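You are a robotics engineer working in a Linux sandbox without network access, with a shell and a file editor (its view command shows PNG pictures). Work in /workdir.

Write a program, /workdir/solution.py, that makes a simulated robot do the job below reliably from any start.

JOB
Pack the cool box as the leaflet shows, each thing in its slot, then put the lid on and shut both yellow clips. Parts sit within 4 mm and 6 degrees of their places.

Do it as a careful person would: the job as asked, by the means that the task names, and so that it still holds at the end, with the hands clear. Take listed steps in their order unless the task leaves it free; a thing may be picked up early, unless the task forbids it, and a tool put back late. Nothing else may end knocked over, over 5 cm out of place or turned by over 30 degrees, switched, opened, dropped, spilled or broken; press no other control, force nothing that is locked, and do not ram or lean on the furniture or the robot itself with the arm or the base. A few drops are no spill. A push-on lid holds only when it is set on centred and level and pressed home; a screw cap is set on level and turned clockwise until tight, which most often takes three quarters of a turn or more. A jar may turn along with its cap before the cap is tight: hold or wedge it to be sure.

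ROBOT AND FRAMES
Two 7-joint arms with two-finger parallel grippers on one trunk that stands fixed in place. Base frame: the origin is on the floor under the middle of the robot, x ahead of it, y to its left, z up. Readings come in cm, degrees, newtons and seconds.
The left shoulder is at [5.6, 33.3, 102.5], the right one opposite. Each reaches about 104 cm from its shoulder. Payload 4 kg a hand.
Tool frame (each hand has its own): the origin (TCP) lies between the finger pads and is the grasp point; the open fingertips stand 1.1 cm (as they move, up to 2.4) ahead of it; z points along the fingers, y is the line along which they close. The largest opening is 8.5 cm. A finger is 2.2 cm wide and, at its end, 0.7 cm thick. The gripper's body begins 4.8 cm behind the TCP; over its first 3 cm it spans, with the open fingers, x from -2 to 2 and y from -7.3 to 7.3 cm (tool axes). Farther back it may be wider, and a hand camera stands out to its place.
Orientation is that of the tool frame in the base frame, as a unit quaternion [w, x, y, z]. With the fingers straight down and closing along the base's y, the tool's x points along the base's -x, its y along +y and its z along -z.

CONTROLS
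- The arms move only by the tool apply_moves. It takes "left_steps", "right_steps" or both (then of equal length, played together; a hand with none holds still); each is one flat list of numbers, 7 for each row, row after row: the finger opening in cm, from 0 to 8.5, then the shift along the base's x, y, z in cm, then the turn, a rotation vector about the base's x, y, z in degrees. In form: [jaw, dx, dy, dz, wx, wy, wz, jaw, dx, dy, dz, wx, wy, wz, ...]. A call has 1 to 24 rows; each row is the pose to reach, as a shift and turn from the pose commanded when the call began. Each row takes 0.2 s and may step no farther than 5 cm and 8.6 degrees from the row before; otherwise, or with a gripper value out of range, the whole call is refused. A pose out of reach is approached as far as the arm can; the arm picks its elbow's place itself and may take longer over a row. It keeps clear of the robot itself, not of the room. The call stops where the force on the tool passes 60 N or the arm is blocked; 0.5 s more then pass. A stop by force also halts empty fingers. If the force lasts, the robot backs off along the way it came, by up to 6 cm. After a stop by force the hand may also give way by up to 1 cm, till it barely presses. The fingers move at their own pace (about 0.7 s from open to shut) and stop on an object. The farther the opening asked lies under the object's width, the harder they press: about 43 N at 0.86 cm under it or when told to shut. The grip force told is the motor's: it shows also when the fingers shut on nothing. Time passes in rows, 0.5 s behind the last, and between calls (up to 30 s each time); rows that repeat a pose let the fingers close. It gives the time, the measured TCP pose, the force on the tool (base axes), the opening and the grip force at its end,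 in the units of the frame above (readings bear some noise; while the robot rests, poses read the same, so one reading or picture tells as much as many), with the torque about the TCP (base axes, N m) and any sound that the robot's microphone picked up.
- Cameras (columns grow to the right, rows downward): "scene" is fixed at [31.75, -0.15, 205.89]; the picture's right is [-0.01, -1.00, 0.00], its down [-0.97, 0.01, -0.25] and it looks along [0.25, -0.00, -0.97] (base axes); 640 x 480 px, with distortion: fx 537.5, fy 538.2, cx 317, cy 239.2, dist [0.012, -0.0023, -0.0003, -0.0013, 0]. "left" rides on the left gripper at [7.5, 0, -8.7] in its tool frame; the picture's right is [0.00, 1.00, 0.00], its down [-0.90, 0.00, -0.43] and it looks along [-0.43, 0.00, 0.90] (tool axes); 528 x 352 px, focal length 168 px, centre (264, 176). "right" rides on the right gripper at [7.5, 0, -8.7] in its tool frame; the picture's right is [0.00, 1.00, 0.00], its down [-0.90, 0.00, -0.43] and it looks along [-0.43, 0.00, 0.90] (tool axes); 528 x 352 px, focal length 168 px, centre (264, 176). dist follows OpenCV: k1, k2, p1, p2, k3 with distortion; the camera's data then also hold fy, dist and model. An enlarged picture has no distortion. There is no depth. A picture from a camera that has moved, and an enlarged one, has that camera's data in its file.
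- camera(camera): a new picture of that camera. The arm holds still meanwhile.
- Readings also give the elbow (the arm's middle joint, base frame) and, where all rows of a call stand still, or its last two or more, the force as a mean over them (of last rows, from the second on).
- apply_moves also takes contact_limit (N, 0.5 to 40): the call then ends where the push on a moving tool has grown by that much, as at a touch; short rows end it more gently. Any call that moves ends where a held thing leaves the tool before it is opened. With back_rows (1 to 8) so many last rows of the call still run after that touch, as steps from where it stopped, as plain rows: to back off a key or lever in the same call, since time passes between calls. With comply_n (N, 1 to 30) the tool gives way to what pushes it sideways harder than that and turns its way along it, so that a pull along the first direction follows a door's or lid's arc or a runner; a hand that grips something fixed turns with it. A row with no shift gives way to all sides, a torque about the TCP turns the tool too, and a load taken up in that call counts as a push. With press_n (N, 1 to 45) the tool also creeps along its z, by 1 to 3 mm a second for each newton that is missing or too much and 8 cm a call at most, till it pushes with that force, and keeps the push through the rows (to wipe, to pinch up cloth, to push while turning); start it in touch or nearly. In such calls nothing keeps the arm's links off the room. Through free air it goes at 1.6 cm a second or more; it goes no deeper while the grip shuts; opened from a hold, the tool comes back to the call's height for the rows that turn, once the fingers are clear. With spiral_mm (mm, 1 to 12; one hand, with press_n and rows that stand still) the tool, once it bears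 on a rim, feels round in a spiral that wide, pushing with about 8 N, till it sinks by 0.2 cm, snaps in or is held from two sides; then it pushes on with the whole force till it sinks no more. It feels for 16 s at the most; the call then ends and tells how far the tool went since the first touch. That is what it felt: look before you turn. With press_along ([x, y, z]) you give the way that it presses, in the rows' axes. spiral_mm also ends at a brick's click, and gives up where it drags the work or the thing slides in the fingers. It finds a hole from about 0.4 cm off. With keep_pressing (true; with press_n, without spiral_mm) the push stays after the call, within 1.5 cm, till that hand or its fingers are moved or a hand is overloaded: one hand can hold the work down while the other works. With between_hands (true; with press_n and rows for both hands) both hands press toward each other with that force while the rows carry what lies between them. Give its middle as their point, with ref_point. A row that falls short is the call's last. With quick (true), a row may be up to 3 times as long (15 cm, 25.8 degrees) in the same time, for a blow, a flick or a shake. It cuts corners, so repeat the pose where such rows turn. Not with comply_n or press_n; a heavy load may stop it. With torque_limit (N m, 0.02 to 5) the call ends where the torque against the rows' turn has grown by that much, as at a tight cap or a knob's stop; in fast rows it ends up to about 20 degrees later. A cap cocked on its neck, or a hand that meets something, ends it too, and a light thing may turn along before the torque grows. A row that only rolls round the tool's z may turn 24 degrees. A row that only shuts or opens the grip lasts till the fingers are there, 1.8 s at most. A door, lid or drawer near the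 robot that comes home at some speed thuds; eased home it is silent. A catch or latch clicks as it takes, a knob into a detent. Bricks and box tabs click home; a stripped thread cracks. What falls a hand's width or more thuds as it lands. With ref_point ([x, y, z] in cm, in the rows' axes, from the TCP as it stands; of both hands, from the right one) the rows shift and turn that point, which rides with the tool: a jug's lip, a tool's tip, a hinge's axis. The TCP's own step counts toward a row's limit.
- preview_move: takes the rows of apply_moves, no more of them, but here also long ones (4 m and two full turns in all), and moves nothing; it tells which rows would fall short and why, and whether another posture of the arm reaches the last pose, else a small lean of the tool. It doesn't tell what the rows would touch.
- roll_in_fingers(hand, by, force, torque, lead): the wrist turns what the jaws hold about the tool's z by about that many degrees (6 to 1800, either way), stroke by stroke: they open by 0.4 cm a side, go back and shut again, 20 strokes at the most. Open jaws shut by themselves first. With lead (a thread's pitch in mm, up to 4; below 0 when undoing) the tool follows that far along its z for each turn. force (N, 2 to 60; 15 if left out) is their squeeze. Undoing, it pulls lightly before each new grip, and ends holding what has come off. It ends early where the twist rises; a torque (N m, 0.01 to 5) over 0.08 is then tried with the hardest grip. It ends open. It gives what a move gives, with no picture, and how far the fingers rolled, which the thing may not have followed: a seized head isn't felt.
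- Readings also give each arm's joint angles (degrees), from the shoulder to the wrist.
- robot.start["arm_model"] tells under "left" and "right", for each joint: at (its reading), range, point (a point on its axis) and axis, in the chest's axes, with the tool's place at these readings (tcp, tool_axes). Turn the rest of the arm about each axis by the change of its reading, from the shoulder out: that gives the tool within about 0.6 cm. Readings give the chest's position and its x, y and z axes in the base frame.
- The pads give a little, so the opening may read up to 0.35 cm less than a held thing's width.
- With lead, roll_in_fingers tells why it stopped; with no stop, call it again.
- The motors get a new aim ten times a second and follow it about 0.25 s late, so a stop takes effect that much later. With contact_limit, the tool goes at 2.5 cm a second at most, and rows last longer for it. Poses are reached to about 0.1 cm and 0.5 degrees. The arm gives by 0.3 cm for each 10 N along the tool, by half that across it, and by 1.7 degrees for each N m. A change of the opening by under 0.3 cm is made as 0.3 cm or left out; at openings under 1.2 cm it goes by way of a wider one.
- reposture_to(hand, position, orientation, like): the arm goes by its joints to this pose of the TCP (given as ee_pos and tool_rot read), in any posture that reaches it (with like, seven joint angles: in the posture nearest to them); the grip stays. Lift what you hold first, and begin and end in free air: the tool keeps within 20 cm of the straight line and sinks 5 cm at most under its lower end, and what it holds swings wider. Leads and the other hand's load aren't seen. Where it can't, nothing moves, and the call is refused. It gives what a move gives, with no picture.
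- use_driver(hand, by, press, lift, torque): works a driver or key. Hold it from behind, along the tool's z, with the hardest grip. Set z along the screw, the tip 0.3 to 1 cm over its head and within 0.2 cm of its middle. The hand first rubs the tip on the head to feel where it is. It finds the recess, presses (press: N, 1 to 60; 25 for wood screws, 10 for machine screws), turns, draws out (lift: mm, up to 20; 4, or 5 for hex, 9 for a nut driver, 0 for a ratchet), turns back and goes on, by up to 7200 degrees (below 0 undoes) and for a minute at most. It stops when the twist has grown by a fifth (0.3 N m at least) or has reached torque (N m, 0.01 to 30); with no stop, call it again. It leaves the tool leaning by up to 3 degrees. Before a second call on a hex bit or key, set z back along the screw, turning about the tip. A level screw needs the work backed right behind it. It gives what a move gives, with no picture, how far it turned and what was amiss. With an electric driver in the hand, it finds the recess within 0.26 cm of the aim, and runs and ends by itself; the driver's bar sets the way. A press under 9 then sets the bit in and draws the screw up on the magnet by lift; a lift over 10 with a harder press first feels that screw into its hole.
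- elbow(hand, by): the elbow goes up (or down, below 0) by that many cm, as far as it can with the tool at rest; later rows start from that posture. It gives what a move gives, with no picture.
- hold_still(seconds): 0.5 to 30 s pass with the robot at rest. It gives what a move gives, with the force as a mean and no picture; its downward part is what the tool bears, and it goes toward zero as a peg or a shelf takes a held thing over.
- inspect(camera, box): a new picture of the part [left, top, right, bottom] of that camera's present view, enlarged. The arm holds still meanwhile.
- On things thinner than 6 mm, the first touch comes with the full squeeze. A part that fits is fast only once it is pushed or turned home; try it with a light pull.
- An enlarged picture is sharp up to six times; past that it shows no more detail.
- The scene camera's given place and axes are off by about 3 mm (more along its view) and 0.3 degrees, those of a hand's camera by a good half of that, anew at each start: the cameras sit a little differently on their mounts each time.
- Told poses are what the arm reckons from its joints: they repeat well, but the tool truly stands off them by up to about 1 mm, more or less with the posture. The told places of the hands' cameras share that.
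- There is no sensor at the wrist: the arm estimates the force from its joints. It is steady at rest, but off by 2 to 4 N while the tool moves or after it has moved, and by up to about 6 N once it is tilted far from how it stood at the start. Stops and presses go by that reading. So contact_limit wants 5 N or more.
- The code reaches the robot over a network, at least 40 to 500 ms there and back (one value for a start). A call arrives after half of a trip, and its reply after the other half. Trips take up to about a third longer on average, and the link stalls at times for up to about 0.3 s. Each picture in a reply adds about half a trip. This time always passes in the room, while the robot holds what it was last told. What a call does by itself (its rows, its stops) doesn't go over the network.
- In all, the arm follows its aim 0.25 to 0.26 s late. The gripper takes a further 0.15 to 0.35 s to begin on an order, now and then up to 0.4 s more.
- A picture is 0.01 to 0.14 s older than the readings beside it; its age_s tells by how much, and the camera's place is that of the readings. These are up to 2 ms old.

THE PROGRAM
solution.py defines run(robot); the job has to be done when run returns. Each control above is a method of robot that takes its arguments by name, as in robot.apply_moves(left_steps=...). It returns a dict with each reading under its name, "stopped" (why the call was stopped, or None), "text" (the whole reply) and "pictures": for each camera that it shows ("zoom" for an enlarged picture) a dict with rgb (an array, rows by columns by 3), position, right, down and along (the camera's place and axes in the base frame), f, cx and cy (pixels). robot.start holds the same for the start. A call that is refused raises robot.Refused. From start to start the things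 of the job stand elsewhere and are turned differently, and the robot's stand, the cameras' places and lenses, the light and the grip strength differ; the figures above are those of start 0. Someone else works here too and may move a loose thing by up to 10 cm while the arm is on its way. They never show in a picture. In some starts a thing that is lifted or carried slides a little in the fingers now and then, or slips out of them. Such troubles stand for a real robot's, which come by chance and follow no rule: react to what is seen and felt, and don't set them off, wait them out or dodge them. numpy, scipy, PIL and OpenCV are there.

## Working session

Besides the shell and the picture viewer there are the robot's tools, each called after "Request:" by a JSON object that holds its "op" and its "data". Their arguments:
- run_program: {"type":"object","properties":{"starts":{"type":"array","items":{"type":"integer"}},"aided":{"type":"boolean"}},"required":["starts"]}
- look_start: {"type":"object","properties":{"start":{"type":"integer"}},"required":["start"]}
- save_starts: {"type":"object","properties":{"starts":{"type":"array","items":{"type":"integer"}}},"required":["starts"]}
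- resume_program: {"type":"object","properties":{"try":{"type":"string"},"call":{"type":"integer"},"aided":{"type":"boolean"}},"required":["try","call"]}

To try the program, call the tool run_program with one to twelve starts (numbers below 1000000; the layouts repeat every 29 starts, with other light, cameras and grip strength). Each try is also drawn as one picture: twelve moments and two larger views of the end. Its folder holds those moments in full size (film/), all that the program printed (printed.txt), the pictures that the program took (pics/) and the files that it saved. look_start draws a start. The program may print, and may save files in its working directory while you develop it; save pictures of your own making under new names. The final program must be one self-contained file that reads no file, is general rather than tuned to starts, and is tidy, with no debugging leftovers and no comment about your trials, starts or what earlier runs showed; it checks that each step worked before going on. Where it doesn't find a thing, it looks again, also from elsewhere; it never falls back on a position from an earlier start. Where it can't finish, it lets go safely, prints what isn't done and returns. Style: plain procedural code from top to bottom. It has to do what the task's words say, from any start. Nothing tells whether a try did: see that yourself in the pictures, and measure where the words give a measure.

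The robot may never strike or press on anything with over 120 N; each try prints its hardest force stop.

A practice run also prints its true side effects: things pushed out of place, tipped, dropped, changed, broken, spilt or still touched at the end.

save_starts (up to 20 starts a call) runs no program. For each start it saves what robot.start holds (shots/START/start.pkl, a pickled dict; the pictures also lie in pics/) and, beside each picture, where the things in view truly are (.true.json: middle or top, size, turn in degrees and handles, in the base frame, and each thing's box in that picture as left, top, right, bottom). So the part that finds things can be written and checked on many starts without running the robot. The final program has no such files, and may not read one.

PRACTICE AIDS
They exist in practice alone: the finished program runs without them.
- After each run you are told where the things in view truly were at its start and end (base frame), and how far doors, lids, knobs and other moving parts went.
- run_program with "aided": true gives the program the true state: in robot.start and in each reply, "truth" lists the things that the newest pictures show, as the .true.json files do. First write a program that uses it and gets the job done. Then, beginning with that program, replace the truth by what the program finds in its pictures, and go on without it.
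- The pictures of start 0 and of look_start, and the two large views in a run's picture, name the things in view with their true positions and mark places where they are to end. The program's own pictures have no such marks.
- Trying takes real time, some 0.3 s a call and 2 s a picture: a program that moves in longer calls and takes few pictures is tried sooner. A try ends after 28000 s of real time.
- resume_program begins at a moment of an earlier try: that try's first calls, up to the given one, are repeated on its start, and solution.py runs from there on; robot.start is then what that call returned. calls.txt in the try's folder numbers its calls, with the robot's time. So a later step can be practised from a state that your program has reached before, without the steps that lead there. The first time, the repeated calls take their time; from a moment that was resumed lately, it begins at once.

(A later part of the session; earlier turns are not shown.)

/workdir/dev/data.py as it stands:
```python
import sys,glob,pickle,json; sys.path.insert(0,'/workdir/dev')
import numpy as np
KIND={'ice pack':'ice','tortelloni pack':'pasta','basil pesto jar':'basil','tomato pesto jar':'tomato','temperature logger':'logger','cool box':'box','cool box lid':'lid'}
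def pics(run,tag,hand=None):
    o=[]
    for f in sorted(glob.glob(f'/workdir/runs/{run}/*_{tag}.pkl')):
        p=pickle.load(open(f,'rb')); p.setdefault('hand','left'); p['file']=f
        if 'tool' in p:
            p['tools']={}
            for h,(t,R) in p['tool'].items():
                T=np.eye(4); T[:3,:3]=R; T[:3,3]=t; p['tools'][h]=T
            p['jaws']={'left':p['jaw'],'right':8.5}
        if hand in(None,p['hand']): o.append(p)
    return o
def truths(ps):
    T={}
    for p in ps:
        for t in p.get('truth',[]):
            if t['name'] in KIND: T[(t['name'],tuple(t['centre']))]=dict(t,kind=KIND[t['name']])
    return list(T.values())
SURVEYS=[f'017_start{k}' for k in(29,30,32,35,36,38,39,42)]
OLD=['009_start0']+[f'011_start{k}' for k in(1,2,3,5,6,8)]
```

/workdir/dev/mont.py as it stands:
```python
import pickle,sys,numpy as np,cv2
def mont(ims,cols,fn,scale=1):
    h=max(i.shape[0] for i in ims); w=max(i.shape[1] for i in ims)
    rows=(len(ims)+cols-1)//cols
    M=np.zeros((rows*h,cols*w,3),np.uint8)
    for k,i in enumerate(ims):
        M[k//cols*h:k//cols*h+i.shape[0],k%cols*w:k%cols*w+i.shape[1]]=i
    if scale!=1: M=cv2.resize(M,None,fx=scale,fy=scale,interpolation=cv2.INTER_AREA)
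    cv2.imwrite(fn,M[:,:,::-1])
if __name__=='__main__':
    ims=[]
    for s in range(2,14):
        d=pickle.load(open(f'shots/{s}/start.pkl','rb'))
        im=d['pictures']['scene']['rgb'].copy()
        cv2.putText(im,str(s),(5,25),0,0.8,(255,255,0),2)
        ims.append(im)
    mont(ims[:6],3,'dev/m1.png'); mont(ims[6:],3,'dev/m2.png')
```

```bash
cd /workdir; sed -n 1,420p dev/f3_task.py
```

```text
# ---------------------------------------------------------------- looking round

WIDE, NEAR = (66, 0, 462, 264), (132, 70, 396, 246)     # parts of a hand camera's view
ELSEWHERE = [(0, 0, 0), (-6, 7, 4), (5, -7, 2)]         # shifts of the places to look from
LEAST_SCORE = {"ice": 0.5, "pasta": 0.75, "basil": 0.5, "tomato": 0.5, "logger": 0.3, "lid": 0.8}


def camera_at(place, heading, pitch):
    return tool(place, heading, pitch) @ frame((-7.5, 0, 8.7))


def view(hand, pose, part=None, tag="view"):
    """A picture from this pose of the tool, or from as near to it as the arm reaches."""
    back = -unit(from_shoulder(hand, pose) * (1, 1, 0))
    travel(hand, next((frame(back * way) @ pose for way in range(20) if in_reach(hand, frame(back * way) @ pose)), pose))
    return look(hand, part, tag)


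def find_box(hand):
    for shift in ELSEWHERE:
        picture = view(hand, camera_at(np.add((65, -2, 121), shift), -10 * SIDE[hand], 20), WIDE, "boxview")
        pose, support, _ = fit("box", search("box", [picture])[0][1], [picture], (2, 2, 0, 0, 0, 5), 1.5)
        note("find", "box", pose, support)  # DEV
        if support > 0.65:
            now["box"] = pose
            return picture
    raise Trouble("the cool box is not to be seen")


def calibrate(hand):
    """Measure the height and the lean of the hand's camera on its mount, by the box's rim."""
    find_box(hand)
    picture = view(hand, now["box"] @ camera_at((-2, 0, 108), 0, 32), None, "cal")
    pose, support, mount = fit("box", now["box"], [picture], (2, 2, 0, 0, 0, 5), 0.8, (0, 0, 0.15, 0.12, 0.12, 0))
    note("cal", "box", pose, support, mount[:3, 3] * 10, turn_of(mount))  # DEV
    need(support > 0.8, "the rim of the cool box is not seen well")
    now["box"], now["mount"][hand] = pose, now["mount"][hand] @ mount


def follow_box(picture):
    """Measure the box's place anew. False if it is no longer about where it was."""
    pose, support, _ = fit("box", now["box"], [picture], (1, 1, 0, 0, 0, 3), 0.8)
    note("follow", "box", pose, support)  # DEV
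    if support > 0.65:
        now["box"] = pose
    return support > 0.65


def survey(hand, kinds, places):
    """The things of these kinds that stand on the table, as (kind, pose); the first kind has to be there."""
    for shift in ELSEWHERE:
        pictures = [view(hand, camera_at(np.add(place, shift), 0, 22), WIDE, "survey") for place in places]
        things = []
        for kind in dict.fromkeys(kinds):
            for score, pose in search(kind, pictures, kinds.count(kind)):
                pose, support, _ = fit(kind, pose, pictures, (1, 1, 0, 0, 0, 0 if kind in JARS else 5))
                note("survey", kind, pose, support, score)  # DEV
                if score > LEAST_SCORE[kind]:
                    things.append((kind, pose))
        if things and things[0][0] == kinds[0]:
            return things
    raise Trouble(f"no {NAMES[kinds[0]]} is seen standing on the table")


def look_closely(hand, kind, pose, reach, tag):
    slack = (reach, reach, 0, 0, 0, 0 if kind in JARS else 5 * reach)
    pose, support, _ = fit(kind, pose, [look(hand, WIDE if kind != "lid" else None, tag)], slack, reach)
    note(tag, kind, pose, support)  # DEV
    need(support > 0.4, f"the {NAMES[kind]} is not where it was seen")
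    return pose


# ---------------------------------------------------------------- gripping and carrying

NAMES = {"basil": "basil pesto jar", "tomato": "tomato pesto jar", "logger": "temperature logger",
         "ice": "ice pack", "pasta": "tortelloni pack", "lid": "lid"}
JARS = ("basil", "tomato")
# kind: length, width where it is gripped, height
SIZES = {"basil": (5.2, 5.2, 8), "tomato": (5.2, 5.2, 8), "logger": (4, 1.6, 8.8),
         "ice": (16, 2.2, 11), "pasta": (16, 5.5, 11), "lid": (30.2, 1.8, 6.4)}
# kind: the fingertips' place ahead of its middle and under its top, and the opening that holds it
GRIPS = {"basil": (0.35, 1.7, 4.0), "tomato": (0.35, 1.7, 4.0), "logger": (0.35, 1.3, 0.4),
         "ice": (0.7, 1.7, 1.0), "pasta": (0.8, 2.2, 4.9), "lid": (0.65, 1.8, 0.6)}
CARRY = RIM + 2.2       # the height of a carried thing's bottom


def grip_on(kind, pitch):
    """The tool's pose in the frame of the thing that it grips."""
    (_, width, height), (ahead, depth, _) = SIZES[kind], GRIPS[kind]
    return tool((ahead, 0, height / 2 - depth), 0, pitch) @ frame((0, 0, -tip(width)))


def blocks_of(things):
    """The things, the box and its open clips as upright blocks: pose, length, width, height of the top."""
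    return ([(pose, *SIZES[kind][:2], TABLE + SIZES[kind][2]) for kind, pose in things]
            + [(now["box"], *block) for block in [(26.4, 30.2, RIM), (7, 35, 86.2), (6, 41.4, 84.9)]])


def clearance(points, blocks):
    return min(np.column_stack([np.abs(carry(inverse(pose), points)[:, :2]) - (length / 2, width / 2),
                                points[:, 2] - top]).max(1).min() for pose, length, width, top in blocks)


def room(kind, goal, others):
    """How far the left hand, opened for this kind of thing, stays from the others at goal."""
    if not in_reach("left", goal):
        return -9
    corners = np.array(hand_parts(SIZES[kind][1] + 1.3))
    points = np.linspace(corners[:, None], corners[:, :, None], 7)[:4].reshape(-1, 3)
    return clearance(carry(goal, points), blocks_of(others))


def choose_grip(kind, things, grips):
    """The thing of this kind that the left hand gets at best, which of the (cost, grip) to use, and the other things."""
    options = []
    for index, (other_kind, pose) in enumerate(things):
        others = things[:index] + things[index + 1:]
        headings = np.arange(-85, 66, 15) if kind in JARS else heading_of(pose) + np.array([0, 180])
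        for heading in headings if other_kind == kind else []:
            thing = upright(*pose[:3, 3], heading)
            for cost, grip in grips:
                gap = room(kind, thing @ grip, others)
                if gap > -0.4:
                    cost_here = cost + 0.002 * abs(heading_of(thing) + 25) - min(4 * gap, gap, 1)
                    options.append((cost_here, thing, (cost, grip), others))
    for cost_here, thing, (cost, grip), others in sorted(options, key=lambda option: option[0]):
        if all(posture_for("left", pose) is not None for pose in (thing @ grip, at_height(thing @ grip, HIGH))):
            log("grip", kind, round(cost_here, 2), round(cost, 2), thing[:3, 3].round(1), round(heading_of(thing)), round(180 - tilt_of(grip)))  # DEV
            return thing, cost, grip, others
    raise Trouble(f"the hand cannot get at the {NAMES[kind]}")


def free_place(kind, origin, grips, others):
    """A place on the table, near origin, where the hand has room for these grips on the thing."""
    length, width, _ = SIZES[kind]
    foot = [(x, y, 0) for x in np.linspace(-length, length, 13) / 2 for y in np.linspace(-width, width, 5) / 2]
    places = [upright(x, y, origin[2, 3], heading) for x in range(54, 82, 2) for y in range(20, 50, 2) for heading in (0, -90)]
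    places = [place for place in places if clearance(carry(place, foot), blocks_of(others)) > 2
              and carry(place, foot)[:, 0].min() > 51.5 and carry(place, foot)[:, 1].max() < 51.5]
    return max([origin] + places, key=lambda place: min(1, *(room(kind, place @ grip, others) for grip in grips))
               - 0.01 * apart(place, origin))


def in_plane(shift):
    """The part of a thing's shift that the pads allow."""
    return frame(shift[:3, 3] * (1, 0, 1), turn_of(shift) * (0, 1, 0))


def holding(hand):
    return hand in now["held"] and reading(hand, "gripper_width") > now["opening"][hand] + 0.12


def held_pose(hand):
    return tool_pose(hand) @ now["held"][hand]["pose"]


def fit_held(hand, picture, guess):
    """Where the held thing shows in the tool frame. A soft pack is as wide as the fingers leave it."""
    kind = now["held"][hand]["kind"]
    squeeze = np.diag([1, now["held"][hand]["width"] / 5.5 if kind == "pasta" else 1, 1, 1])
    slack = (0.4, 0.1, 0.5, 0, 1.0 if kind in JARS or kind == "logger" else 2.5, 0 if kind in JARS else 0.7)
    pose, support, _ = fit(kind, tool_pose(hand) @ guess @ squeeze, [picture], slack, 0.8)
    return inverse(tool_pose(hand)) @ pose @ inverse(squeeze), support


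def pick(hand, kind, pose, grip, home):
    """Grip the thing seen at pose. home is where to set it down if need be."""
    width = SIZES[kind][1]
    travel(hand, at_height(pose @ grip, 92))
    set_opening(hand, width + 1.3)
    pose = look_closely(hand, kind, pose, 1.2, "hover")
    need(move_exactly(hand, at_height(pose @ grip, 89)) and move_exactly(hand, pose @ grip, 0.5, contact_limit=7),
         f"the fingers were stopped on their way to the {NAMES[kind]}")
    pose = look_closely(hand, kind, pose, 0.4, "around")
    shift = grip @ inverse(tool_pose(hand)) @ pose
    need(np.linalg.norm(shift[:2, 3]) < 0.6, f"the {NAMES[kind]} is not between the fingers")
    set_opening(hand, GRIPS[kind][2])
    gripped = reading(hand, "gripper_width")
    need(GRIPS[kind][2] + 0.12 < gripped < width + 0.2, f"the fingers did not shut on the {NAMES[kind]}")
    held = now["held"][hand] = {"kind": kind, "home": home, "width": gripped,
                                "pose": inverse(grip) @ in_plane(shift)}
    held["first seen"], support = fit_held(hand, look(hand, None, "grip"), held["pose"])
    held["pose"] = held["first pose"] = held["pose"] @ frame((0, (inverse(held["pose"]) @ held["first seen"])[1, 3], 0))
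    note("grip", kind, held_pose(hand), support, gripped, reading(hand, "grip_force"), v6(inverse(held["pose"]) @ held["first seen"]), v6(grip @ held["pose"]))  # DEV


def follow_held(hand, picture):
    """Allow for any sliding of the held thing in the fingers."""
    held = now["held"][hand]
    need(holding(hand), f"the {NAMES[held['kind']]} slipped out of the fingers")
    seen, support = fit_held(hand, picture, held["first seen"] @ inverse(held["first pose"]) @ held["pose"])
    slide = in_plane(inverse(held["first seen"]) @ seen)
    if support > 0.35 and (slide[2, 3] < -0.28 or tilt_of(slide) > 1.8):
        held["pose"] = held["first pose"] @ slide
    note("held", held["kind"], held_pose(hand), support, v6(slide), reading(hand, "gripper_width"))  # DEV


def bring(hand, pose, step=2.5, **limits):
    """Move the held thing to pose. False if it was stopped on the way."""
    arrived = move_exactly(hand, pose @ inverse(now["held"][hand]["pose"]), step, **limits)
    need(holding(hand), f"the {NAMES[now['held'][hand]['kind']]} slipped out of the fingers")
    return arrived


def carry_over(hand, pose):
    """Lift the held thing to the height of pose and take it across."""
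    lifted = bring(hand, at_height(held_pose(hand), pose[2, 3]), 2.0)
    need(lifted, "the held thing could not be lifted")
    if not bring(hand, pose):
        rise(hand, HIGH + 6)
        swing(hand, at_height(pose @ inverse(now["held"][hand]["pose"]), HIGH + 6))
        need(bring(hand, pose), "the held thing could not be carried across")


def release(hand):
    width = SIZES[now["held"].pop(hand)["kind"]][1]
    set_opening(hand, width + 0.4)
    rise(hand)


def let_go(hand):
    """Set down what the hand still holds, and go up."""
    if holding(hand):
        held = now["held"][hand]
        try:
            carry_over(hand, at_height(held["home"], CARRY + 2 + SIZES[held["kind"]][2] / 2))
            bring(hand, held["home"] @ frame((0, 0, 1.5)), contact_limit=8)
            bring(hand, held["home"] @ frame((0, 0, -0.7)), 0.3, contact_limit=6)
        except Trouble as trouble:
            print("While setting down:", trouble)
            if holding(hand):
                bring(hand, at_height(held_pose(hand), held["home"][2, 3] - 0.7), 0.5, contact_limit=6)
    if hand in now["held"]:
        release(hand)
    elif reading(hand, "gripper_width") > now["opening"][hand] + 0.12:
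        set_opening(hand, reading(hand, "gripper_width") + 0.8)
    rise(hand)


# ---------------------------------------------------------------- packing

# In the leaflet's order: kind, place in the box, the hand's heading there, the pitches at which
# the hand clears the walls, and the height over the floor at which the walls make it let go.
SLOTS = [("basil", 8.7, -9.2, -30, (50, 55, 45), 0),
         ("tomato", 8.7, -2.2, -15, (45, 50, 40), 0),
         ("basil", 8.7, 4.8, -15, (45, 40, 50), 0),
         ("logger", 8.7, 10.5, 0, (30, 25, 35), 1.8),
         ("ice", -3.55, -10.9, 0, (40, 35, 45), 0.9),
         ("ice", -3.55, 0, 0, (35, 40, 30, 45, 25), 0),
         ("ice", -3.55, 10.9, 0, (35, 30, 40, 25), 0.7),
         ("pasta", -3.55, -5.45, 0, (35, 40, 30), 0),
         ("pasta", -3.55, 5.45, 0, (35, 30, 40, 25), 0)]
# Where a thing stops on a slot's edge, these shifts are tried in turn.
NUDGES = [(0, 0)] + [(-size * np.cos(angle), size * np.sin(angle))
                     for size, angles in [(0.14, (0, 180, 60, 300, 120, 240)),
                                          (0.28, (0, 180, 90, 270, 30, 330, 150, 210, 60, 300, 120, 240))]
                     for angle in np.radians(angles)]


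def in_slot(slot, bottom, shift=(0, 0)):
    kind, x, y, heading = slot[:4]
    return now["box"] @ upright(x + shift[0], y + shift[1], bottom + SIZES[kind][2] / 2, heading)


def grips_for(slot):
    """Grips on the slot's thing, as (cost, grip). From a cost of 1 on, a grip only serves to move it aside."""
    kind, pitches = slot[0], slot[4]
    grips = []
    for pitch in {*pitches, 10, 25, 45, 60}:
        for shift in (0, 1.5, 3, -2) if SIZES[kind][0] > 10 else (0,):
            grip = frame((shift, 0, 0)) @ grip_on(kind, pitch)
            fits = pitch in pitches and 0 <= shift < 2 and in_reach("left", in_slot(slot, FLOOR) @ grip)
            grips.append((1.2 * (not fits) + 0.01 * abs(pitch - pitches[0]) + 0.25 * abs(shift), grip))
    return sorted(grips, key=lambda entry: entry[0])


def aim_at(slot):
    """Hold the thing where the camera sees both it and the box's rim, and measure both."""
    kind, x, y = slot[:3]
    for _ in range(3):
        carry_over("left", in_slot(slot, CARRY, (-4 - x, -y / 2)))
        picture = look("left", None, "entry")
        follow_held("left", picture)
        if follow_box(hidden_by(picture, carry(held_pose("left"), slab(*SIZES[kind][:2], 0, -6, 6, 0)))):
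            return
        find_box("left")
    raise Trouble("the cool box is not where it was seen")


def lower_into(slot):
    kind, x, _, _, _, drop = slot
    ready, off_wall = 81.2, (-0.6 * np.sign(x), 0)
    for nudges in (NUDGES[:7], NUDGES):
        aim_at(slot)
        need(bring("left", in_slot(slot, CARRY, off_wall))
             and bring("left", in_slot(slot, ready, off_wall), 0.5, contact_limit=8),
             f"the {NAMES[kind]} was stopped on its way into the box")
        follow_held("left", look("left", None, "low"))
        for nudge in nudges:
            bring("left", in_slot(slot, ready, nudge))
            bring("left", in_slot(slot, FLOOR + drop - 0.2, nudge), 0.5, contact_limit=8)
            log("down", np.round(nudge, 2), (inverse(in_slot(slot, FLOOR)) @ held_pose("left"))[:3, 3].round(2), reading("left", "wrist_force"), reading("left", "wrist_torque"))  # DEV
            if nudge != (0, 0): look("left", None, "jam"); note("jam", kind, held_pose("left"), 0)  # DEV
            if held_pose("left")[2, 3] < in_slot(slot, FLOOR + drop + 0.7)[2, 3]:
                if nudge != (0, 0): print("nudges", kind, len(nudges), nudges.index(nudge))  # DEV
                return
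            bring("left", at_height(held_pose("left"), in_slot(slot, ready)[2, 3]))
        bring("left", in_slot(slot, ready, off_wall))
    raise Trouble(f"the {NAMES[kind]} does not go into its slot")


def seated(slot):
    """Whether a picture from above shows the thing down in its slot."""
    picture = view("left", now["box"] @ camera_at((slot[1] - 4, 0.6 * slot[2], 112), -10, 36), None, "seated")
    if not follow_box(picture):
        picture = find_box("left")
    goal = in_slot(slot, FLOOR)
    pose, support, _ = fit(slot[0], goal, [picture], (0.4, 0.4, 0.5, 0, 0, 0), 0.6)
    note("seated", slot[0], pose, support, v6(inverse(goal) @ pose)[:3])  # DEV
    return support > 0.3 and apart(pose, goal) < 1.0


def pack(index):
    slot = SLOTS[index]
    kind = slot[0]
    if index > 0 and "left" in now["tried"] and seated(slot):
        return
    things = survey("left", [later[0] for later in SLOTS[index:]], [(66, 16, 122), (68, 46, 122), (66, 31, 122)])
    grips = grips_for(slot)
    pose, cost, grip, others = choose_grip(kind, things, grips)
    pick("left", kind, pose, grip, pose if cost < 1 else free_place(kind, pose, (grip, grips[0][1]), others))
    need(cost < 1, f"the {NAMES[kind]} has to be moved to a freer place first")
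    lower_into(slot)
    release("left")
    need(seated(slot), f"the {NAMES[kind]} is not seen in its slot")


# ---------------------------------------------------------------- the lid and the clips

LID_HEIGHT = 90.4       # of the middle of the seated lid


def on_box(height, shift=(0, 0)):
    return now["box"] @ upright(*shift, height, 90)


def check_lid(hand):
    """Measure the lid on the box from above; the box's place is taken from it."""
    picture = view(hand, now["box"] @ camera_at((-4, 0, 117), -20 * SIDE[hand], 32), None, "lidon")
    pose, support, _ = fit("lid", on_box(LID_HEIGHT), [picture], (1, 1, 0.5, 2, 2, 3), 1.2)
    note("lidon", "lid", pose, support, v6(inverse(on_box(LID_HEIGHT)) @ pose))  # DEV
    need(support > 0.6 and tilt_of(pose) < 1.5 and abs(pose[2, 3] - LID_HEIGHT) < 0.5, "the lid is not seen seated")
    now["box"] = upright(*pose[:2, 3], 0, heading_of(pose) - 90)


def put_lid_on():
    if "right" in now["tried"]:
        find_box("right")
    pose = survey("right", ["lid"], [(66, -38, 122)])[0][1]
    pose = upright(*pose[:3, 3], (heading_of(pose) + 90) % 180 - 90)
    need(follow_box(view("right", now["box"] @ camera_at((0, -4, 110), 90, 40), None, "boxview")),
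         "the cool box is not where it was seen")
    away = frame(now["box"][:3, :3] @ (0, -3, 0))
    pick("right", "lid", pose, grip_on("lid", 40), away @ pose)
    need(bring("right", frame((0, 0, 2)) @ held_pose("right"), 1.0) and bring("right", away @ held_pose("right"), 1.0),
         "the lid could not be lifted")
    carry_over("right", on_box(LID_HEIGHT + 4))
    follow_held("right", look("right", None, "lidover"))
    for nudge in NUDGES:
        bring("right", on_box(LID_HEIGHT + 2, nudge), 1.0)
        bring("right", on_box(LID_HEIGHT - 1, nudge), 0.3, contact_limit=8)
        log("lid down", held_pose("right")[2, 3], reading("right", "wrist_force"), reading("right", "wrist_torque"))  # DEV
        if held_pose("right")[2, 3] < LID_HEIGHT + 0.55:
            break
    else:
        raise Trouble("the lid does not go into the box")
    bring("right", frame((0, 0, -1.5)) @ held_pose("right"), 0.3, contact_limit=25)
    bring("right", frame((0, 0, 0.3)) @ held_pose("right"))
    release("right")
    check_lid("right")


def shut_clip(hand):
    """Swing the clip up with the shut fingers' upper corner and push it over the lid's edge."""
    check_lid(hand)
    side = SIDE[hand]
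    heading = -side * np.clip(74 + side * heading_of(now["box"]), 50, 70)

    def corner_at(out, height):
        return now["box"] @ tool((0, side * out, height), heading, 60) @ frame((-1.1, 0, -tip(0)))

    travel(hand, corner_at(24, 103))
    set_opening(hand, 0)
    need(move(hand, corner_at(24, 90)) and move(hand, corner_at(24, 80.5), 0.5, contact_limit=8)
         and move_exactly(hand, corner_at(18.6, 80.5), 0.5, contact_limit=8), "the fingers did not get under the clip")
    angles = np.radians(np.linspace(130, 12, 16))
    arc = [corner_at(15.6 + 4.1 * np.sin(a) + 0.3 * np.cos(a), 85.6 + 4.1 * np.cos(a) - 0.3 * np.sin(a)) for a in angles]
    play(hand, [np.r_[pose[:3, 3] - tool_pose(hand)[:3, 3], 0, 0, 0] for pose in arc], contact_limit=12)
    clicked = "click" in now["readings"]["text"]
    if not now["readings"]["stopped"]:
        move(hand, corner_at(15.6, 89.7), 0.15, contact_limit=6)
        clicked = clicked or "click" in now["readings"]["text"]
    log("clip", hand, clicked, (inverse(now["box"]) @ tool_pose(hand) @ frame((1.1, 0, tip(0))))[:3, 3], reading(hand, "wrist_force"))  # DEV
    move(hand, frame(now["box"][:3, :3] @ (0, 5 * side, 0)) @ tool_pose(hand), 1.5)
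    look(hand, None, "clip")  # DEV
    need(clicked, f"the {hand} clip did not click")
    check_lid(hand)


# ---------------------------------------------------------------- the job

def attempt(hand, step, *arguments, tries=5):
    """Do a step; after a trouble let go and begin it again."""
    now["tried"] = set()
    for _ in range(tries):
        try:
            step(*arguments)
            return True
        except Trouble as trouble:
            print("Trouble:", trouble)
```

```bash
cd /workdir; sed -n '421,900p' dev/f3_task.py; cat dev/log.py dev/lib.py dev/build.sh
```

```text
            log("TROUBLE", trouble); snap_scene()  # DEV
            now["tried"].add(hand)
            let_go(hand)
    return False


def run(robot):
    now.update(robot=robot, readings=robot.start, opening={"left": 8.5, "right": 8.5}, held={}, balance={},
               mount={"left": np.eye(4), "right": np.eye(4)})
    steps = [("clear the view", "right", park, "right"), ("measure the cool box", "left", calibrate, "left")]
    steps += [(f"pack a {NAMES[slot[0]]}", "left", pack, index) for index, slot in enumerate(SLOTS)]
    steps += [("make room", "left", park, "left"), ("measure the cool box", "right", calibrate, "right"),
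              ("put the lid on", "right", put_lid_on),
              ("shut the right clip", "right", shut_clip, "right"), ("make room", "right", park, "right"),
              ("shut the left clip", "left", shut_clip, "left")]
    while steps and attempt(*steps[0][1:]):
        log("DONE", steps[0][0])  # DEV
        steps.pop(0)
    for hand in PARKED:
        attempt(hand, park, hand, tries=2)
    print("Not done: " + ", ".join(step[0] for step in steps) if steps else "The cool box is packed and shut.")


# ---- development logging
import pickle, sys, os, time, traceback
np.set_printoptions(precision=2,suppress=True,linewidth=200)
_N=[0]; _T=[None]
_KIND={'ice pack':'ice','tortelloni pack':'pasta','basil pesto jar':'basil','tomato pesto jar':'tomato','temperature logger':'logger','cool box':'box','cool box lid':'lid'}
def v6(d): return np.r_[d[:3,3]*10,turn_of(d)].round(1)
def log(*a):
    with open('log.txt','a') as f: print(f"[{now['readings']['clock']:.0f}/{_N[0]}]",*a,file=f)
def trace(hand,rows,limits):
    r=now['readings']; t=[l for l in r['text'].split('\n') if 'reach' in l or 'heard' in l]
    if r['stopped'] or t: log('   move',hand,np.round(rows[-1],1),limits,(r['stopped'] or '')[:70],t,r[hand+'_ee_pos'],r[hand+'_joint angles'])
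def keep(tag,pic,reply=None):
    _N[0]+=1; d={k:v for k,v in pic.items() if k in('position','right','down','along','f','cx','cy','rgb','hand','dist','fy')}
    d['tools']={h:tool_pose(h) for h in('left','right')}; d['jaws']={h:reading(h,'gripper_width') for h in('left','right')}
    d['now']={k:now.get(k) for k in('mount','balance','box','held','opening')}
    if reply is not None and 'truth' in reply:
        d['truth']=reply['truth'] if isinstance(reply['truth'],list) else reply['truth']['things']
        _T[0]=d['truth']+[t for t in (_T[0] or []) if tag=='survey' and not any(t['name']==u['name'] and t['centre']==u['centre'] for u in d['truth'])]
    pickle.dump(d,open(f'{_N[0]:03d}_{tag}.pkl','wb'))
def snap_scene():
    r=now['robot'].camera(camera='scene'); keep('scene',r['pictures']['scene'],r)
def note(tag,kind,pose,support,*more):
    c=[t for t in (_T[0] or []) if _KIND.get(t['name'])==kind]; s=''
    if c:
        t=min(c,key=lambda t:np.linalg.norm(t['centre'][:2]-pose[:2,3])); p=np.array(t['centre'],float)
        if kind=='box': p[2]-=81
        e=upright(0,0,0,-heading_of(pose))[:3,:3]@(pose[:3,3]-p)*10
        s=f"err {e.round(1)} yaw {(heading_of(pose)-t['yaw']+45)%90-45:.1f} tilt {tilt_of(pose):.1f}/{t['tilt']}"
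    log(' ',tag,kind,f'{support:.2f}',s or pose[:3,3].round(2),*[np.round(m,2) for m in more])
import sys,time; sys.path.insert(0,'/workdir/dev')
from data import *
from mont import mont
for f in ('f1_move','f2_see','f3_task'): exec(open(f'/workdir/dev/{f}.py').read())
np.set_printoptions(precision=2,suppress=True,linewidth=200)
def reset(): now.update(balance={},mount={'left':np.eye(4),'right':np.eye(4)})
def dev(ps):
    o=[]
    for p in ps:
        h=p['hand']; T=p['tools'][h]; q=Rotation.from_matrix(T[:3,:3]).as_quat()
        now['readings']={h+'_ee_pos':T[:3,3],h+'_tool_rot':[q[3],*q[:3]],h+'_gripper_width':p['jaws'][h]}
        o.append(dict(develop(p,h),src=p))
    return o
def tpose(t):
    k=t['kind']; c=list(t['centre']); yaw=t['yaw']+(0 if k=='lid' else 90)
    if k=='box': c[2]=0
    return upright(*c,yaw)
def draw(pic,kind,pose,reach=0.0,im=None):
    im=(np.clip(pic['rgb'],0,1)*255).astype(np.uint8) if im is None else im
    P,o,e,f=find_edges(kind,pose,pic,reach)
    for q,ee,ff in zip(project(pic,carry(pose,P)),e,f):
        cv2.circle(im,tuple(int(round(x)) for x in q),1,(0,255,0) if ff and np.linalg.norm(q-ee)<1 else (255,0,255),-1)
    return im
def load(run,n):
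    f=glob.glob(f'/workdir/runs/{run}/{n:03d}_*.pkl')[0]; p=pickle.load(open(f,'rb')); p.setdefault('hand','left'); p['file']=f
    now.update(pickle.loads(pickle.dumps(p['now']))); return dev([p])[0]
def log(*a): pass
def note(*a): pass
def v6(d): return np.r_[d[:3,3]*10,turn_of(d)].round(1)
#!/bin/bash
cd /workdir/dev; cat f1_move.py f2_see.py f3_task.py log.py > ../solution.py; python -m pyflakes ../solution.py 2>/dev/null; python -c "import ast;ast.parse(open('../solution.py').read())"
```

```bash
cd /workdir; cat dev/data.py dev/mont.py dev/t_tune.py dev/tab.py; for s in 0 1 2 6 8 12; do echo "== $s"; grep -n -A60 "DONE make room" runs/020_start$s/log.txt | grep -v "  move" | cut -c1-200 | head -40; done
```

```text
import sys,glob,pickle,json; sys.path.insert(0,'/workdir/dev')
import numpy as np
KIND={'ice pack':'ice','tortelloni pack':'pasta','basil pesto jar':'basil','tomato pesto jar':'tomato','temperature logger':'logger','cool box':'box','cool box lid':'lid'}
def pics(run,tag,hand=None):
    o=[]
    for f in sorted(glob.glob(f'/workdir/runs/{run}/*_{tag}.pkl')):
        p=pickle.load(open(f,'rb')); p.setdefault('hand','left'); p['file']=f
        if 'tool' in p:
            p['tools']={}
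            for h,(t,R) in p['tool'].items():
                T=np.eye(4); T[:3,:3]=R; T[:3,3]=t; p['tools'][h]=T
            p['jaws']={'left':p['jaw'],'right':8.5}
        if hand in(None,p['hand']): o.append(p)
    return o
def truths(ps):
    T={}
    for p in ps:
        for t in p.get('truth',[]):
            if t['name'] in KIND: T[(t['name'],tuple(t['centre']))]=dict(t,kind=KIND[t['name']])
    return list(T.values())
SURVEYS=[f'017_start{k}' for k in(29,30,32,35,36,38,39,42)]
OLD=['009_start0']+[f'011_start{k}' for k in(1,2,3,5,6,8)]
import pickle,sys,numpy as np,cv2
def mont(ims,cols,fn,scale=1):
    h=max(i.shape[0] for i in ims); w=max(i.shape[1] for i in ims)
    rows=(len(ims)+cols-1)//cols
    M=np.zeros((rows*h,cols*w,3),np.uint8)
    for k,i in enumerate(ims):
        M[k//cols*h:k//cols*h+i.shape[0],k%cols*w:k%cols*w+i.shape[1]]=i
    if scale!=1: M=cv2.resize(M,None,fx=scale,fy=scale,interpolation=cv2.INTER_AREA)
    cv2.imwrite(fn,M[:,:,::-1])
if __name__=='__main__':
    ims=[]
    for s in range(2,14):
        d=pickle.load(open(f'shots/{s}/start.pkl','rb'))
        im=d['pictures']['scene']['rgb'].copy()
        cv2.putText(im,str(s),(5,25),0,0.8,(255,255,0),2)
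        ims.append(im)
    mont(ims[:6],3,'dev/m1.png'); mont(ims[6:],3,'dev/m2.png')
from t_items import *
np.set_printoptions(precision=2)
D=[]
for r in OLD:
    B,s,m=calib_old(r)
    for S in seq(r):
        tag,p=S[0]; T=p['tools']['left']
        t=min(truths([p]),key=lambda t:np.linalg.norm(np.array(t['centre'][:2])-T[:2,3])); k=t['kind']
        if k=='box' or len(S)<2: continue
        X=tpose(t); X=upright(*X[:3,3],heading_of(T))
        D.append((k,X,dev([p]),dev([S[1][1]])))
def ev(kinds,shape):
    R=[]
    for k,X,h,g in D:
        if k not in kinds: continue
        SHAPES[k]=(shape,SHAPES[k][1]); jar=k in('basil','tomato'); o=[]
        for q in(h,g):
            H,s,_=fit(k,X,q,(1,1,1,0,0,0 if jar else 5),0.8); o+=[*v6(inverse(X)@H)[:3],s]
        R.append(o)
    R=np.array(R); return f'n={len(R)} med {np.median(R,0)} mad {1.48*np.median(abs(R-np.median(R,0)),0)}'
for d,e,lo in[(5.1,.1,2.9),(5,.1,2.9),(4.9,.1,2.9),(4.8,.1,2.9),(5,.3,2.9),(4.9,.1,2.4),(4.9,.1,3.3)]: print('jar',d,e,lo,ev(('basil','tomato'),slab(d,d,d/2,lo,4,e)))
for c,e in[(.4,.4),(.2,.2),(.6,.6),(.9,.9)]: print('ice',c,e,ev(('ice',),slab(16,2.2,c,-5.5,5.5,e)))
for c,e in[(.3,.3),(.1,.1),(.5,.5)]: print('log',c,e,ev(('logger',),slab(4,1.6,c,-4.4,4.4,e)))
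import sys,re,glob
import numpy as np
np.set_printoptions(precision=1,suppress=True,linewidth=200,sign=' ')
def nums(s): return [float(x) for x in re.findall(r'-?\d+\.?\d*',s)]
rows={}
for f in sorted(glob.glob(f'/workdir/runs/{sys.argv[1]}_start*/log.txt')):
    cur=None
    for l in open(f):
        w=l.split()
        if w[1]=='grip' and 'err' not in l: cur={'k':w[2],'run':f.split('/')[-2][9:],'held':[],'down':[],'box':[]}; rows.setdefault(w[2],[]).append(cur)
        if cur is None: continue
        e=nums(l.split('err')[1]) if 'err' in l else None
        if w[1] in('hover','around','seated') and e and w[2]==cur['k']: cur[w[1]]=(float(w[3]),e)
        if w[1]=='grip' and e and w[2]==cur['k']: cur['grip']=(float(w[3]),e)
        if w[1]=='held' and e and w[2]==cur['k']: cur['held'].append((float(w[3]),e))
        if w[1]=='follow' and e: cur['box'].append((float(w[3]),e))
        if w[1]=='down': cur['down'].append(nums(l.split('down')[1]))
for k in sys.argv[2].split(','):
    for c in rows[k]:
        if not c['held']: continue
        A=np.array; b=c['box'][0]; h=c['held'][min(1,len(c['held'])-1)]; g=c['grip'][1]
        print(k[:3],c['run'].rjust(3),f"ar{c['around'][0]:.1f}",A(c['around'][1][:2]),f"gr{c['grip'][0]:.1f} w{g[6]:.2f} F{g[7]:.0f}",A(g[8:14])[[0,2,4,5]],'sl',*[A(x[1][6:12])[[0,2,4]] for x in c['held'][:2]],f"t{h[1][5]:.0f} bx{b[0]:.1f} net",A(h[1][:3])-A(b[1][:3]),'n',len(c['down']),'seat',*( [f"{c['seated'][0]:.1f}",A(c['seated'][1][6:9])] if 'seated' in c else []))
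== 0
155:[667/85] DONE make room
156-[671/86]   find box 0.75 err [0.3 1.4 0. ] yaw 0.3 tilt 0.0/0
157-[675/87]   cal box 1.00 err [-0.5  0.7  0. ] yaw 0.3 tilt 0.0/0 [0.   0.   1.95] [0.01 0.02 0.  ]
158-[675/87] DONE measure the cool box
159-[680/88]   survey lid 1.00 err [-1.8  0.9  0. ] yaw -0.3 tilt 0.0/0 0.99
160-[686/89]   follow box 1.00 err [ 1.1 -0.2  0. ] yaw 0.3 tilt 0.0/0
161-[696/90]   hover lid 0.73 err [-1.8  1.1  0. ] yaw -0.3 tilt 0.0/0
162-[707/91]   around lid 0.67 err [-3.6  2.8  0. ] yaw -0.3 tilt 0.0/0
163-[710/92]   grip lid 0.99 err [-3.6  0.2  0.2] yaw -0.6 tilt 0.3/0 1.81 43.3 [ 3.7  0.  -3.7  0.   0.   0.2] [-1.6  0.4  0.6  0.  -0.   0. ]
164-[726/93]   held lid 0.99 err [-4.5 -0.1  0.9] yaw 0.3 tilt 0.3/0 [-0.3 -0.   0.2  0.  -0.3 -0. ] 1.81
166-[733/93] lid down 91.08712434524823 [-2.0, -0.1, -4.8] [0.61, -0.34, 0.11]
168-[739/93] lid down 90.86954647291358 [-1.9, 1.0, -5.3] [0.59, -0.52, -0.02]
169-[754/94]   lidon lid 1.00 err [ 0.5  0.5 -2.6] yaw -0.3 tilt 1.7/2 [ 4.8  1.3  1.4  0.  -1.7  0.4]
170-[754/94] TROUBLE the lid is not seen seated
171-[757/96]   find box 0.19 err [147.4   4.1   0. ] yaw 0.3 tilt 0.0/0
172-[759/97]   find box 0.50 err [ -8.  -14.6   0. ] yaw 0.8 tilt 0.0/0
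173-[762/98]   find box 0.26 err [ -27.7 -152.7    0. ] yaw 0.7 tilt 0.0/0
174-[762/98] TROUBLE the cool box is not to be seen
175-[765/100]   find box 0.18 err [147.5   3.9   0. ] yaw 0.4 tilt 0.0/0
176-[767/101]   find box 0.50 err [ -8.  -14.6   0. ] yaw 0.8 tilt 0.0/0
177-[770/102]   find box 0.26 err [ -27.5 -152.6    0. ] yaw 0.8 tilt 0.0/0
178-[770/102] TROUBLE the cool box is not to be seen
179-[773/104]   find box 0.19 err [147.5   4.1   0. ] yaw 0.2 tilt 0.0/0
180-[775/105]   find box 0.50 err [ -8.  -14.5   0. ] yaw 0.8 tilt 0.0/0
181-[778/106]   find box 0.25 err [ -27.4 -152.6    0. ] yaw 0.7 tilt 0.0/0
182-[778/106] TROUBLE the cool box is not to be seen
183-[781/108]   find box 0.19 err [147.3   3.9   0. ] yaw 0.2 tilt 0.0/0
184-[783/109]   find box 0.50 err [ -7.9 -15.    0. ] yaw 0.8 tilt 0.0/0
185-[786/110]   find box 0.25 err [ -27.6 -152.7    0. ] yaw 0.7 tilt 0.0/0
186-[786/110] TROUBLE the cool box is not to be seen
== 1
150:[589/83] DONE make room
151-[592/84]   find box 0.96 err [-0.8  4.4  0. ] yaw 0.3 tilt 0.0/0
152-[596/85]   cal box 1.00 err [-0.1  3.6  0. ] yaw 0.4 tilt 0.0/0 [0.   0.   1.83] [-0.02  0.01  0.  ]
153-[596/85] DONE measure the cool box
154-[601/86]   survey lid 1.00 err [0.6 3.4 0. ] yaw 0.3 tilt 0.0/0 1.0
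155-[607/87]   follow box 1.00 err [-2.4  2.8  0. ] yaw 0.4 tilt 0.0/0
156-[615/88]   hover lid 0.73 err [-0.1  3.6  0. ] yaw 0.3 tilt 0.0/0
157-[624/89]   around lid 0.68 err [-2.1  5.3  0. ] yaw 0.2 tilt 0.0/0
158-[626/90]   grip lid 1.00 err [-3.   3.   0.3] yaw 0.4 tilt 0.0/0 1.78 40.3 [ 3.3 -0.  -3.7 -0.  -0.2  0.1] [-2.3  2.1 -0.1  0.   0.   0. ]
159-[641/91]   held lid 0.99 err [-2.   1.5  0.5] yaw -0.4 tilt 0.5/1 [1.7 0.  0.2 0.  0.  0. ] 1.78
161-[646/91] lid down 90.8539785875749 [0.2, -1.8, -0.8] [-0.02, -0.12, 0.02]
162-[660/92]   lidon lid 1.00 err [ 3.2  0.6 -2.5] yaw 0.6 tilt 1.7/2 [ 6.5 -1.8  1.5 -0.1 -1.7  0.2]
163-[660/92] TROUBLE the lid is not seen seated
164-[662/94]   find box 0.25 err [139.9  -7.1   0. ] yaw 0.5 tilt 0.0/0
165-[664/95]   find box 0.27 err [152.6  -8.2   0. ] yaw 0.1 tilt 0.0/0
166-[666/96]   find box 0.12 err [  -9.7 -146.5    0. ] yaw 0.6 tilt 0.0/0
167-[666/96] TROUBLE the cool box is not to be seen
168-[668/98]   find box 0.25 err [139.9  -7.2   0. ] yaw 0.5 tilt 0.0/0
169-[670/99]   find box 0.27 err [152.5  -8.5   0. ] yaw 0.1 tilt 0.0/0
170-[673/100]   find box 0.12 err [  -9.2 -146.7    0. ] yaw 0.4 tilt 0.0/0
171-[673/100] TROUBLE the cool box is not to be seen
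172-[675/102]   find box 0.14 err [139.6   4.6   0. ] yaw 0.4 tilt 0.0/0
173-[677/103]   find box 0.27 err [152.4  -8.1   0. ] yaw 0.1 tilt 0.0/0
174-[679/104]   find box 0.13 err [  -9.  -146.4    0. ] yaw 0.3 tilt 0.0/0
175-[679/104] TROUBLE the cool box is not to be seen
176-[682/106]   find box 0.25 err [140.   -7.1   0. ] yaw 0.4 tilt 0.0/0
177-[684/107]   find box 0.27 err [152.6  -8.5   0. ] yaw 0.2 tilt 0.0/0
178-[686/108]   find box 0.12 err [ -10.7 -146.5    0. ] yaw 0.6 tilt 0.0/0
179-[686/108] TROUBLE the cool box is not to be seen
== 2
177:[659/92] DONE make room
178-[663/93]   find box 0.94 err [-3.6  2.1  0. ] yaw -0.4 tilt 0.0/0
179-[667/94]   cal box 1.00 err [-2.7  1.   0. ] yaw -0.2 tilt 0.0/0 [0.   0.   0.53] [ 0.03 -0.01  0.  ]
180-[667/94] DONE measure the cool box
181-[671/95]   survey lid 1.00 err [-3.4  1.2  0. ] yaw -0.3 tilt 0.0/0 0.98
182-[677/96]   follow box 1.00 err [-1.2 -0.7  0. ] yaw -0.6 tilt 0.0/0
183-[687/97]   hover lid 0.73 err [-3.5  2.1  0. ] yaw -0.3 tilt 0.0/0
184-[697/98]   around lid 0.69 err [-5.3  3.4  0. ] yaw -0.2 tilt 0.0/0
185-[699/99]   grip lid 1.00 err [-5.2  0.  -0.2] yaw -0.3 tilt 0.2/0 1.79 40.9 [ 3.8  0.  -2.9  0.   0.2  0.1] [-1.9  0.2  1.3  0.  -0.1  0. ]
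186-[711/100]   held lid 1.00 err [-4.8  0.7 -0.2] yaw -0.4 tilt 0.3/0 [ 1.8  0.  -0.4 -0.  -0.1  0. ] 1.79
188-[715/100] lid down 90.78999779416877 [-1.6, -3.3, 0.8] [-0.02, -0.11, -0.25]
189-[729/101]   lidon lid 0.94 err [ 1.3  3.  -1.9] yaw -0.1 tilt 1.6/2 [ 7.   1.5  2.1  0.2 -1.5  0.5]
190-[729/101] TROUBLE the lid is not seen seated
191-[732/103]   find box 0.23 err [133.4  -8.9   0. ] yaw 0.0 tilt 0.0/0
192-[734/104]   find box 0.26 err [143.1 -12.2   0. ] yaw -0.1 tilt 0.0/0
193-[736/105]   find box 0.10 err [273.7 351.1   0. ] yaw -4.3 tilt 0.0/0
194-[736/105] TROUBLE the cool box is not to be seen
195-[738/107]   find box 0.23 err [133.2  -8.8   0. ] yaw 0.0 tilt 0.0/0
196-[740/108]   find box 0.27 err [143.4 -12.3   0. ] yaw 0.1 tilt 0.0/0
197-[743/109]   find box 0.06 err [265.5 356.2   0. ] yaw -5.8 tilt 0.0/0
198-[743/109] TROUBLE the cool box is not to be seen
199-[745/111]   find box 0.23 err [133.5  -8.7   0. ] yaw 0.1 tilt 0.0/0
200-[747/112]   find box 0.26 err [143.  -12.1   0. ] yaw 0.0 tilt 0.0/0
201-[750/113]   find box 0.11 err [256.9 363.    0. ] yaw -7.1 tilt 0.0/0
202-[750/113] TROUBLE the cool box is not to be seen
203-[752/115]   find box 0.23 err [133.1  -9.1   0. ] yaw 0.1 tilt 0.0/0
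204-[754/116]   find box 0.26 err [143.  -11.9   0. ] yaw 0.1 tilt 0.0/0
205-[756/117]   find box 0.05 err [227.3 393.4   0. ] yaw -11.1 tilt 0.0/0
206-[756/117] TROUBLE the cool box is not to be seen
== 6
264:[1164/128] DONE make room
265-[1168/129]   find box 0.59 err [ 1.9 -3.4  0. ] yaw 0.4 tilt 0.0/0
266-[1170/130]   find box 0.75 err [ 2.4 -4.   0. ] yaw 0.4 tilt 0.0/0
267-[1176/131]   cal box 1.00 err [ 1.9 -2.4  0. ] yaw 0.3 tilt 0.0/0 [0.   0.   2.88] [-0.   -0.01  0.  ]
268-[1176/131] DONE measure the cool box
269-[1181/132]   survey lid 1.00 err [ 0.3 -1.4  0. ] yaw 0.7 tilt 0.0/0 1.0
270-[1188/133]   follow box 1.00 err [1.5 2.6 0. ] yaw 0.4 tilt 0.0/0
271-[1200/134]   hover lid 0.73 err [ 0.2 -3.4  0. ] yaw 0.8 tilt 0.0/0
272-[1213/135]   around lid 0.68 err [-1.1 -4.5  0. ] yaw 0.6 tilt 0.0/0
273-[1216/136]   grip lid 0.99 err [-0.6 -2.1  0.1] yaw 0.1 tilt 0.1/0 1.79 24.9 [ 3.2  0.  -2.9  0.   0.1 -0.3] [-1.9 -2.1 -0.4  0.   0.   0. ]
274-[1236/137]   held lid 1.00 err [-0.7 -2.5  0.3] yaw 0.1 tilt 0.2/0 [-0.3  0.   0.2 -0.  -0.2  0. ] 1.79
276-[1244/137] lid down 90.8940936256547 [1.8, -0.7, -0.1] [-0.25, 0.25, 0.24]
277-[1259/138]   lidon lid 0.95 err [-1.  -1.3 -2.5] yaw -0.3 tilt 1.4/2 [ 0.5 -0.1  1.5 -0.  -1.4  0.3]
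278-[1259/138] DONE put the lid on
279-[1261/139]   lidon lid 0.96 err [-1.  -1.3 -2.6] yaw -0.3 tilt 1.4/2 [ 0.1 -0.   1.4 -0.  -1.4 -0. ]
282-[1293/139] clip right True [  0.08 -16.43  89.53] [2.3, -4.2, 2.3]
283-[1303/141]   lidon lid 0.96 err [-0.7 -1.4 -2.4] yaw -0.3 tilt 1.5/2 [ 0.3 -0.2  1.6 -0.  -1.5  0. ]
284-[1303/141] DONE shut the right clip
285:[1306/141] DONE make room
286-[1311/142]   lidon lid 0.98 err [-1.1 -1.5 -2.8] yaw -0.3 tilt 1.4/2 [-0.4 -0.1  1.2  0.1 -1.4 -0. ]
288-[1343/142] clip left True [-0.07 15.65 89.61] [-4.6, -0.4, -0.6]
289-[1354/144]   lidon lid 0.82 err [-1.3 -1.2 -3. ] yaw 0.2 tilt 0.1/0 [-5.5 -0.  -3.   0.1  0.1 -0.4]
290-[1354/144] DONE shut the left clip
== 8
155:[642/85] DONE make room
156-[646/86]   find box 0.52 err [1.5 0.6 0. ] yaw -0.2 tilt 0.0/0
157-[648/87]   find box 0.74 err [ 1.9 -0.2  0. ] yaw -0.2 tilt 0.0/0
158-[652/88]   cal box 1.00 err [ 0.6 -0.2  0. ] yaw -0.1 tilt 0.0/0 [0.   0.   3.13] [-0.01 -0.01  0.  ]
159-[652/88] DONE measure the cool box
160-[658/89]   survey lid 0.90 err [-1.8 -0.6  0. ] yaw 0.0 tilt 0.0/0 1.0
161-[663/90]   follow box 1.00 err [-0.1 -0.6  0. ] yaw -0.2 tilt 0.0/0
162-[672/91]   hover lid 0.70 err [-1.5  1.3  0. ] yaw -0.0 tilt 0.0/0
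163-[681/92]   around lid 0.68 err [-3.1  3.   0. ] yaw 0.0 tilt 0.0/0
164-[683/93]   grip lid 0.99 err [-3.2 -1.5  0.5] yaw 0.1 tilt 0.4/0 1.79 41.0 [ 4.3  0.  -4.2 -0.  -0.2  0.1] [-1.7 -1.  -0.3  0.   0.1  0. ]
165-[701/94]   held lid 0.99 err [-4.1 -1.5  0.2] yaw 0.0 tilt 0.1/0 [-0.1  0.  -0.   0.  -0.1  0. ] 1.79
167-[707/94] lid down 90.77793339580401 [0.2, 0.9, -3.3] [-0.09, 0.22, -0.09]
168-[722/95]   lidon lid 0.99 err [-0.8 -1.3 -3.2] yaw -0.2 tilt 0.0/0 [-0.4 -0.4 -3.2  0.  -0.  -0. ]
169-[722/95] DONE put the lid on
170-[723/96]   lidon lid 0.99 err [-0.8 -1.2 -3.2] yaw -0.2 tilt 0.0/0 [ 0.1  0.1 -3.2  0.  -0.   0. ]
172-[754/96] clip right True [  0.01 -15.86  89.68] [-2.0, -4.8, 1.3]
173-[764/98]   lidon lid 0.93 err [-1.  -1.1 -3.5] yaw -0.2 tilt 0.0/0 [ 1.1 -1.7 -3.5  0.   0.  -0. ]
174-[764/98] DONE shut the right clip
175:[769/98] DONE make room
176-[772/99]   lidon lid 0.92 err [ 0.4 -0.4 -3.2] yaw 0.2 tilt 0.1/0 [ 1.5  0.8 -3.2  0.   0.1  0.3]
178-[802/99] clip left True [ 0.03 15.89 89.64] [-1.8, 1.1, -0.6]
179-[812/101]   lidon lid 0.83 err [ 0.2 -0.2 -3. ] yaw 0.1 tilt 0.0/0 [-0.3  0.1 -3.  -0.   0.  -0. ]
180-[812/101] DONE shut the left clip
== 12
505:[1623/219] DONE make room
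506-[1627/220]   find box 1.00 err [ 0.8 -3.1  0. ] yaw 0.1 tilt 0.0/0
507-[1631/221]   cal box 1.00 err [-0.  -2.6  0. ] yaw 0.2 tilt 0.0/0 [0.   0.   1.27] [-0.02 -0.02  0.  ]
508-[1631/221] DONE measure the cool box
509-[1635/222]   survey lid 1.00 err [-2.1 -2.1  0. ] yaw -0.2 tilt 0.0/0 1.0
510-[1641/223]   follow box 1.00 err [ 2.4 -2.3  0. ] yaw 0.2 tilt 0.0/0
511-[1649/224]   hover lid 0.71 err [-2.6 -3.6  0. ] yaw -0.1 tilt 0.0/0
512-[1659/225]   around lid 0.68 err [-4.2 -5.2  0. ] yaw -0.1 tilt 0.0/0
513-[1662/226]   grip lid 1.00 err [-4.2 -0.4  0.4] yaw -0.4 tilt 0.2/0 1.8 38.6 [ 3.7  0.  -4.2  0.  -0.1 -0. ] [-1.2 -1.2 -0.   0.   0.1  0. ]
514-[1679/227]   held lid 0.96 err [-4.  -0.8  0.4] yaw 0.1 tilt 0.0/0 [-1.3 -0.   0.3  0.   0.2  0. ] 1.8
516-[1686/227] lid down 90.9072982778701 [-0.2, -2.1, -2.0] [-0.18, -0.03, -0.06]
517-[1699/228]   lidon lid 0.95 err [-2.9 -0.4 -3.4] yaw 0.0 tilt 0.1/0 [ 0.4  1.  -3.4 -0.1  0.1 -0.2]
518-[1699/228] DONE put the lid on
519-[1700/229]   lidon lid 0.95 err [-2.7 -0.2 -3.1] yaw 0.0 tilt 0.1/0 [ 0.2  0.2 -3.1 -0.1  0.1  0. ]
521-[1728/229] clip right True [  0.05 -15.81  89.67] [-2.1, -0.3, 5.6]
522-[1738/231]   lidon lid 0.86 err [-3.  -0.6 -3.3] yaw 0.0 tilt 0.1/0 [-0.2 -0.3 -3.3 -0.1  0.1 -0. ]
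523-[1738/231] DONE shut the right clip
524:[1741/231] DONE make room
525-[1745/232]   lidon lid 0.87 err [-1.6 -1.1 -2.9] yaw 0.4 tilt 0.3/0 [ 1.4 -0.5 -2.9 -0.2  0.3  0.3]
527-[1775/232] clip left True [ 0.05 16.07 89.57] [-0.7, 6.0, -1.2]
528-[1785/234]   lidon lid 0.80 err [-1.6 -1.1 -2.8] yaw 0.4 tilt 0.3/0 [-0.  -0.  -2.8 -0.3  0.2  0. ]
529-[1785/234] DONE shut the left clip
```

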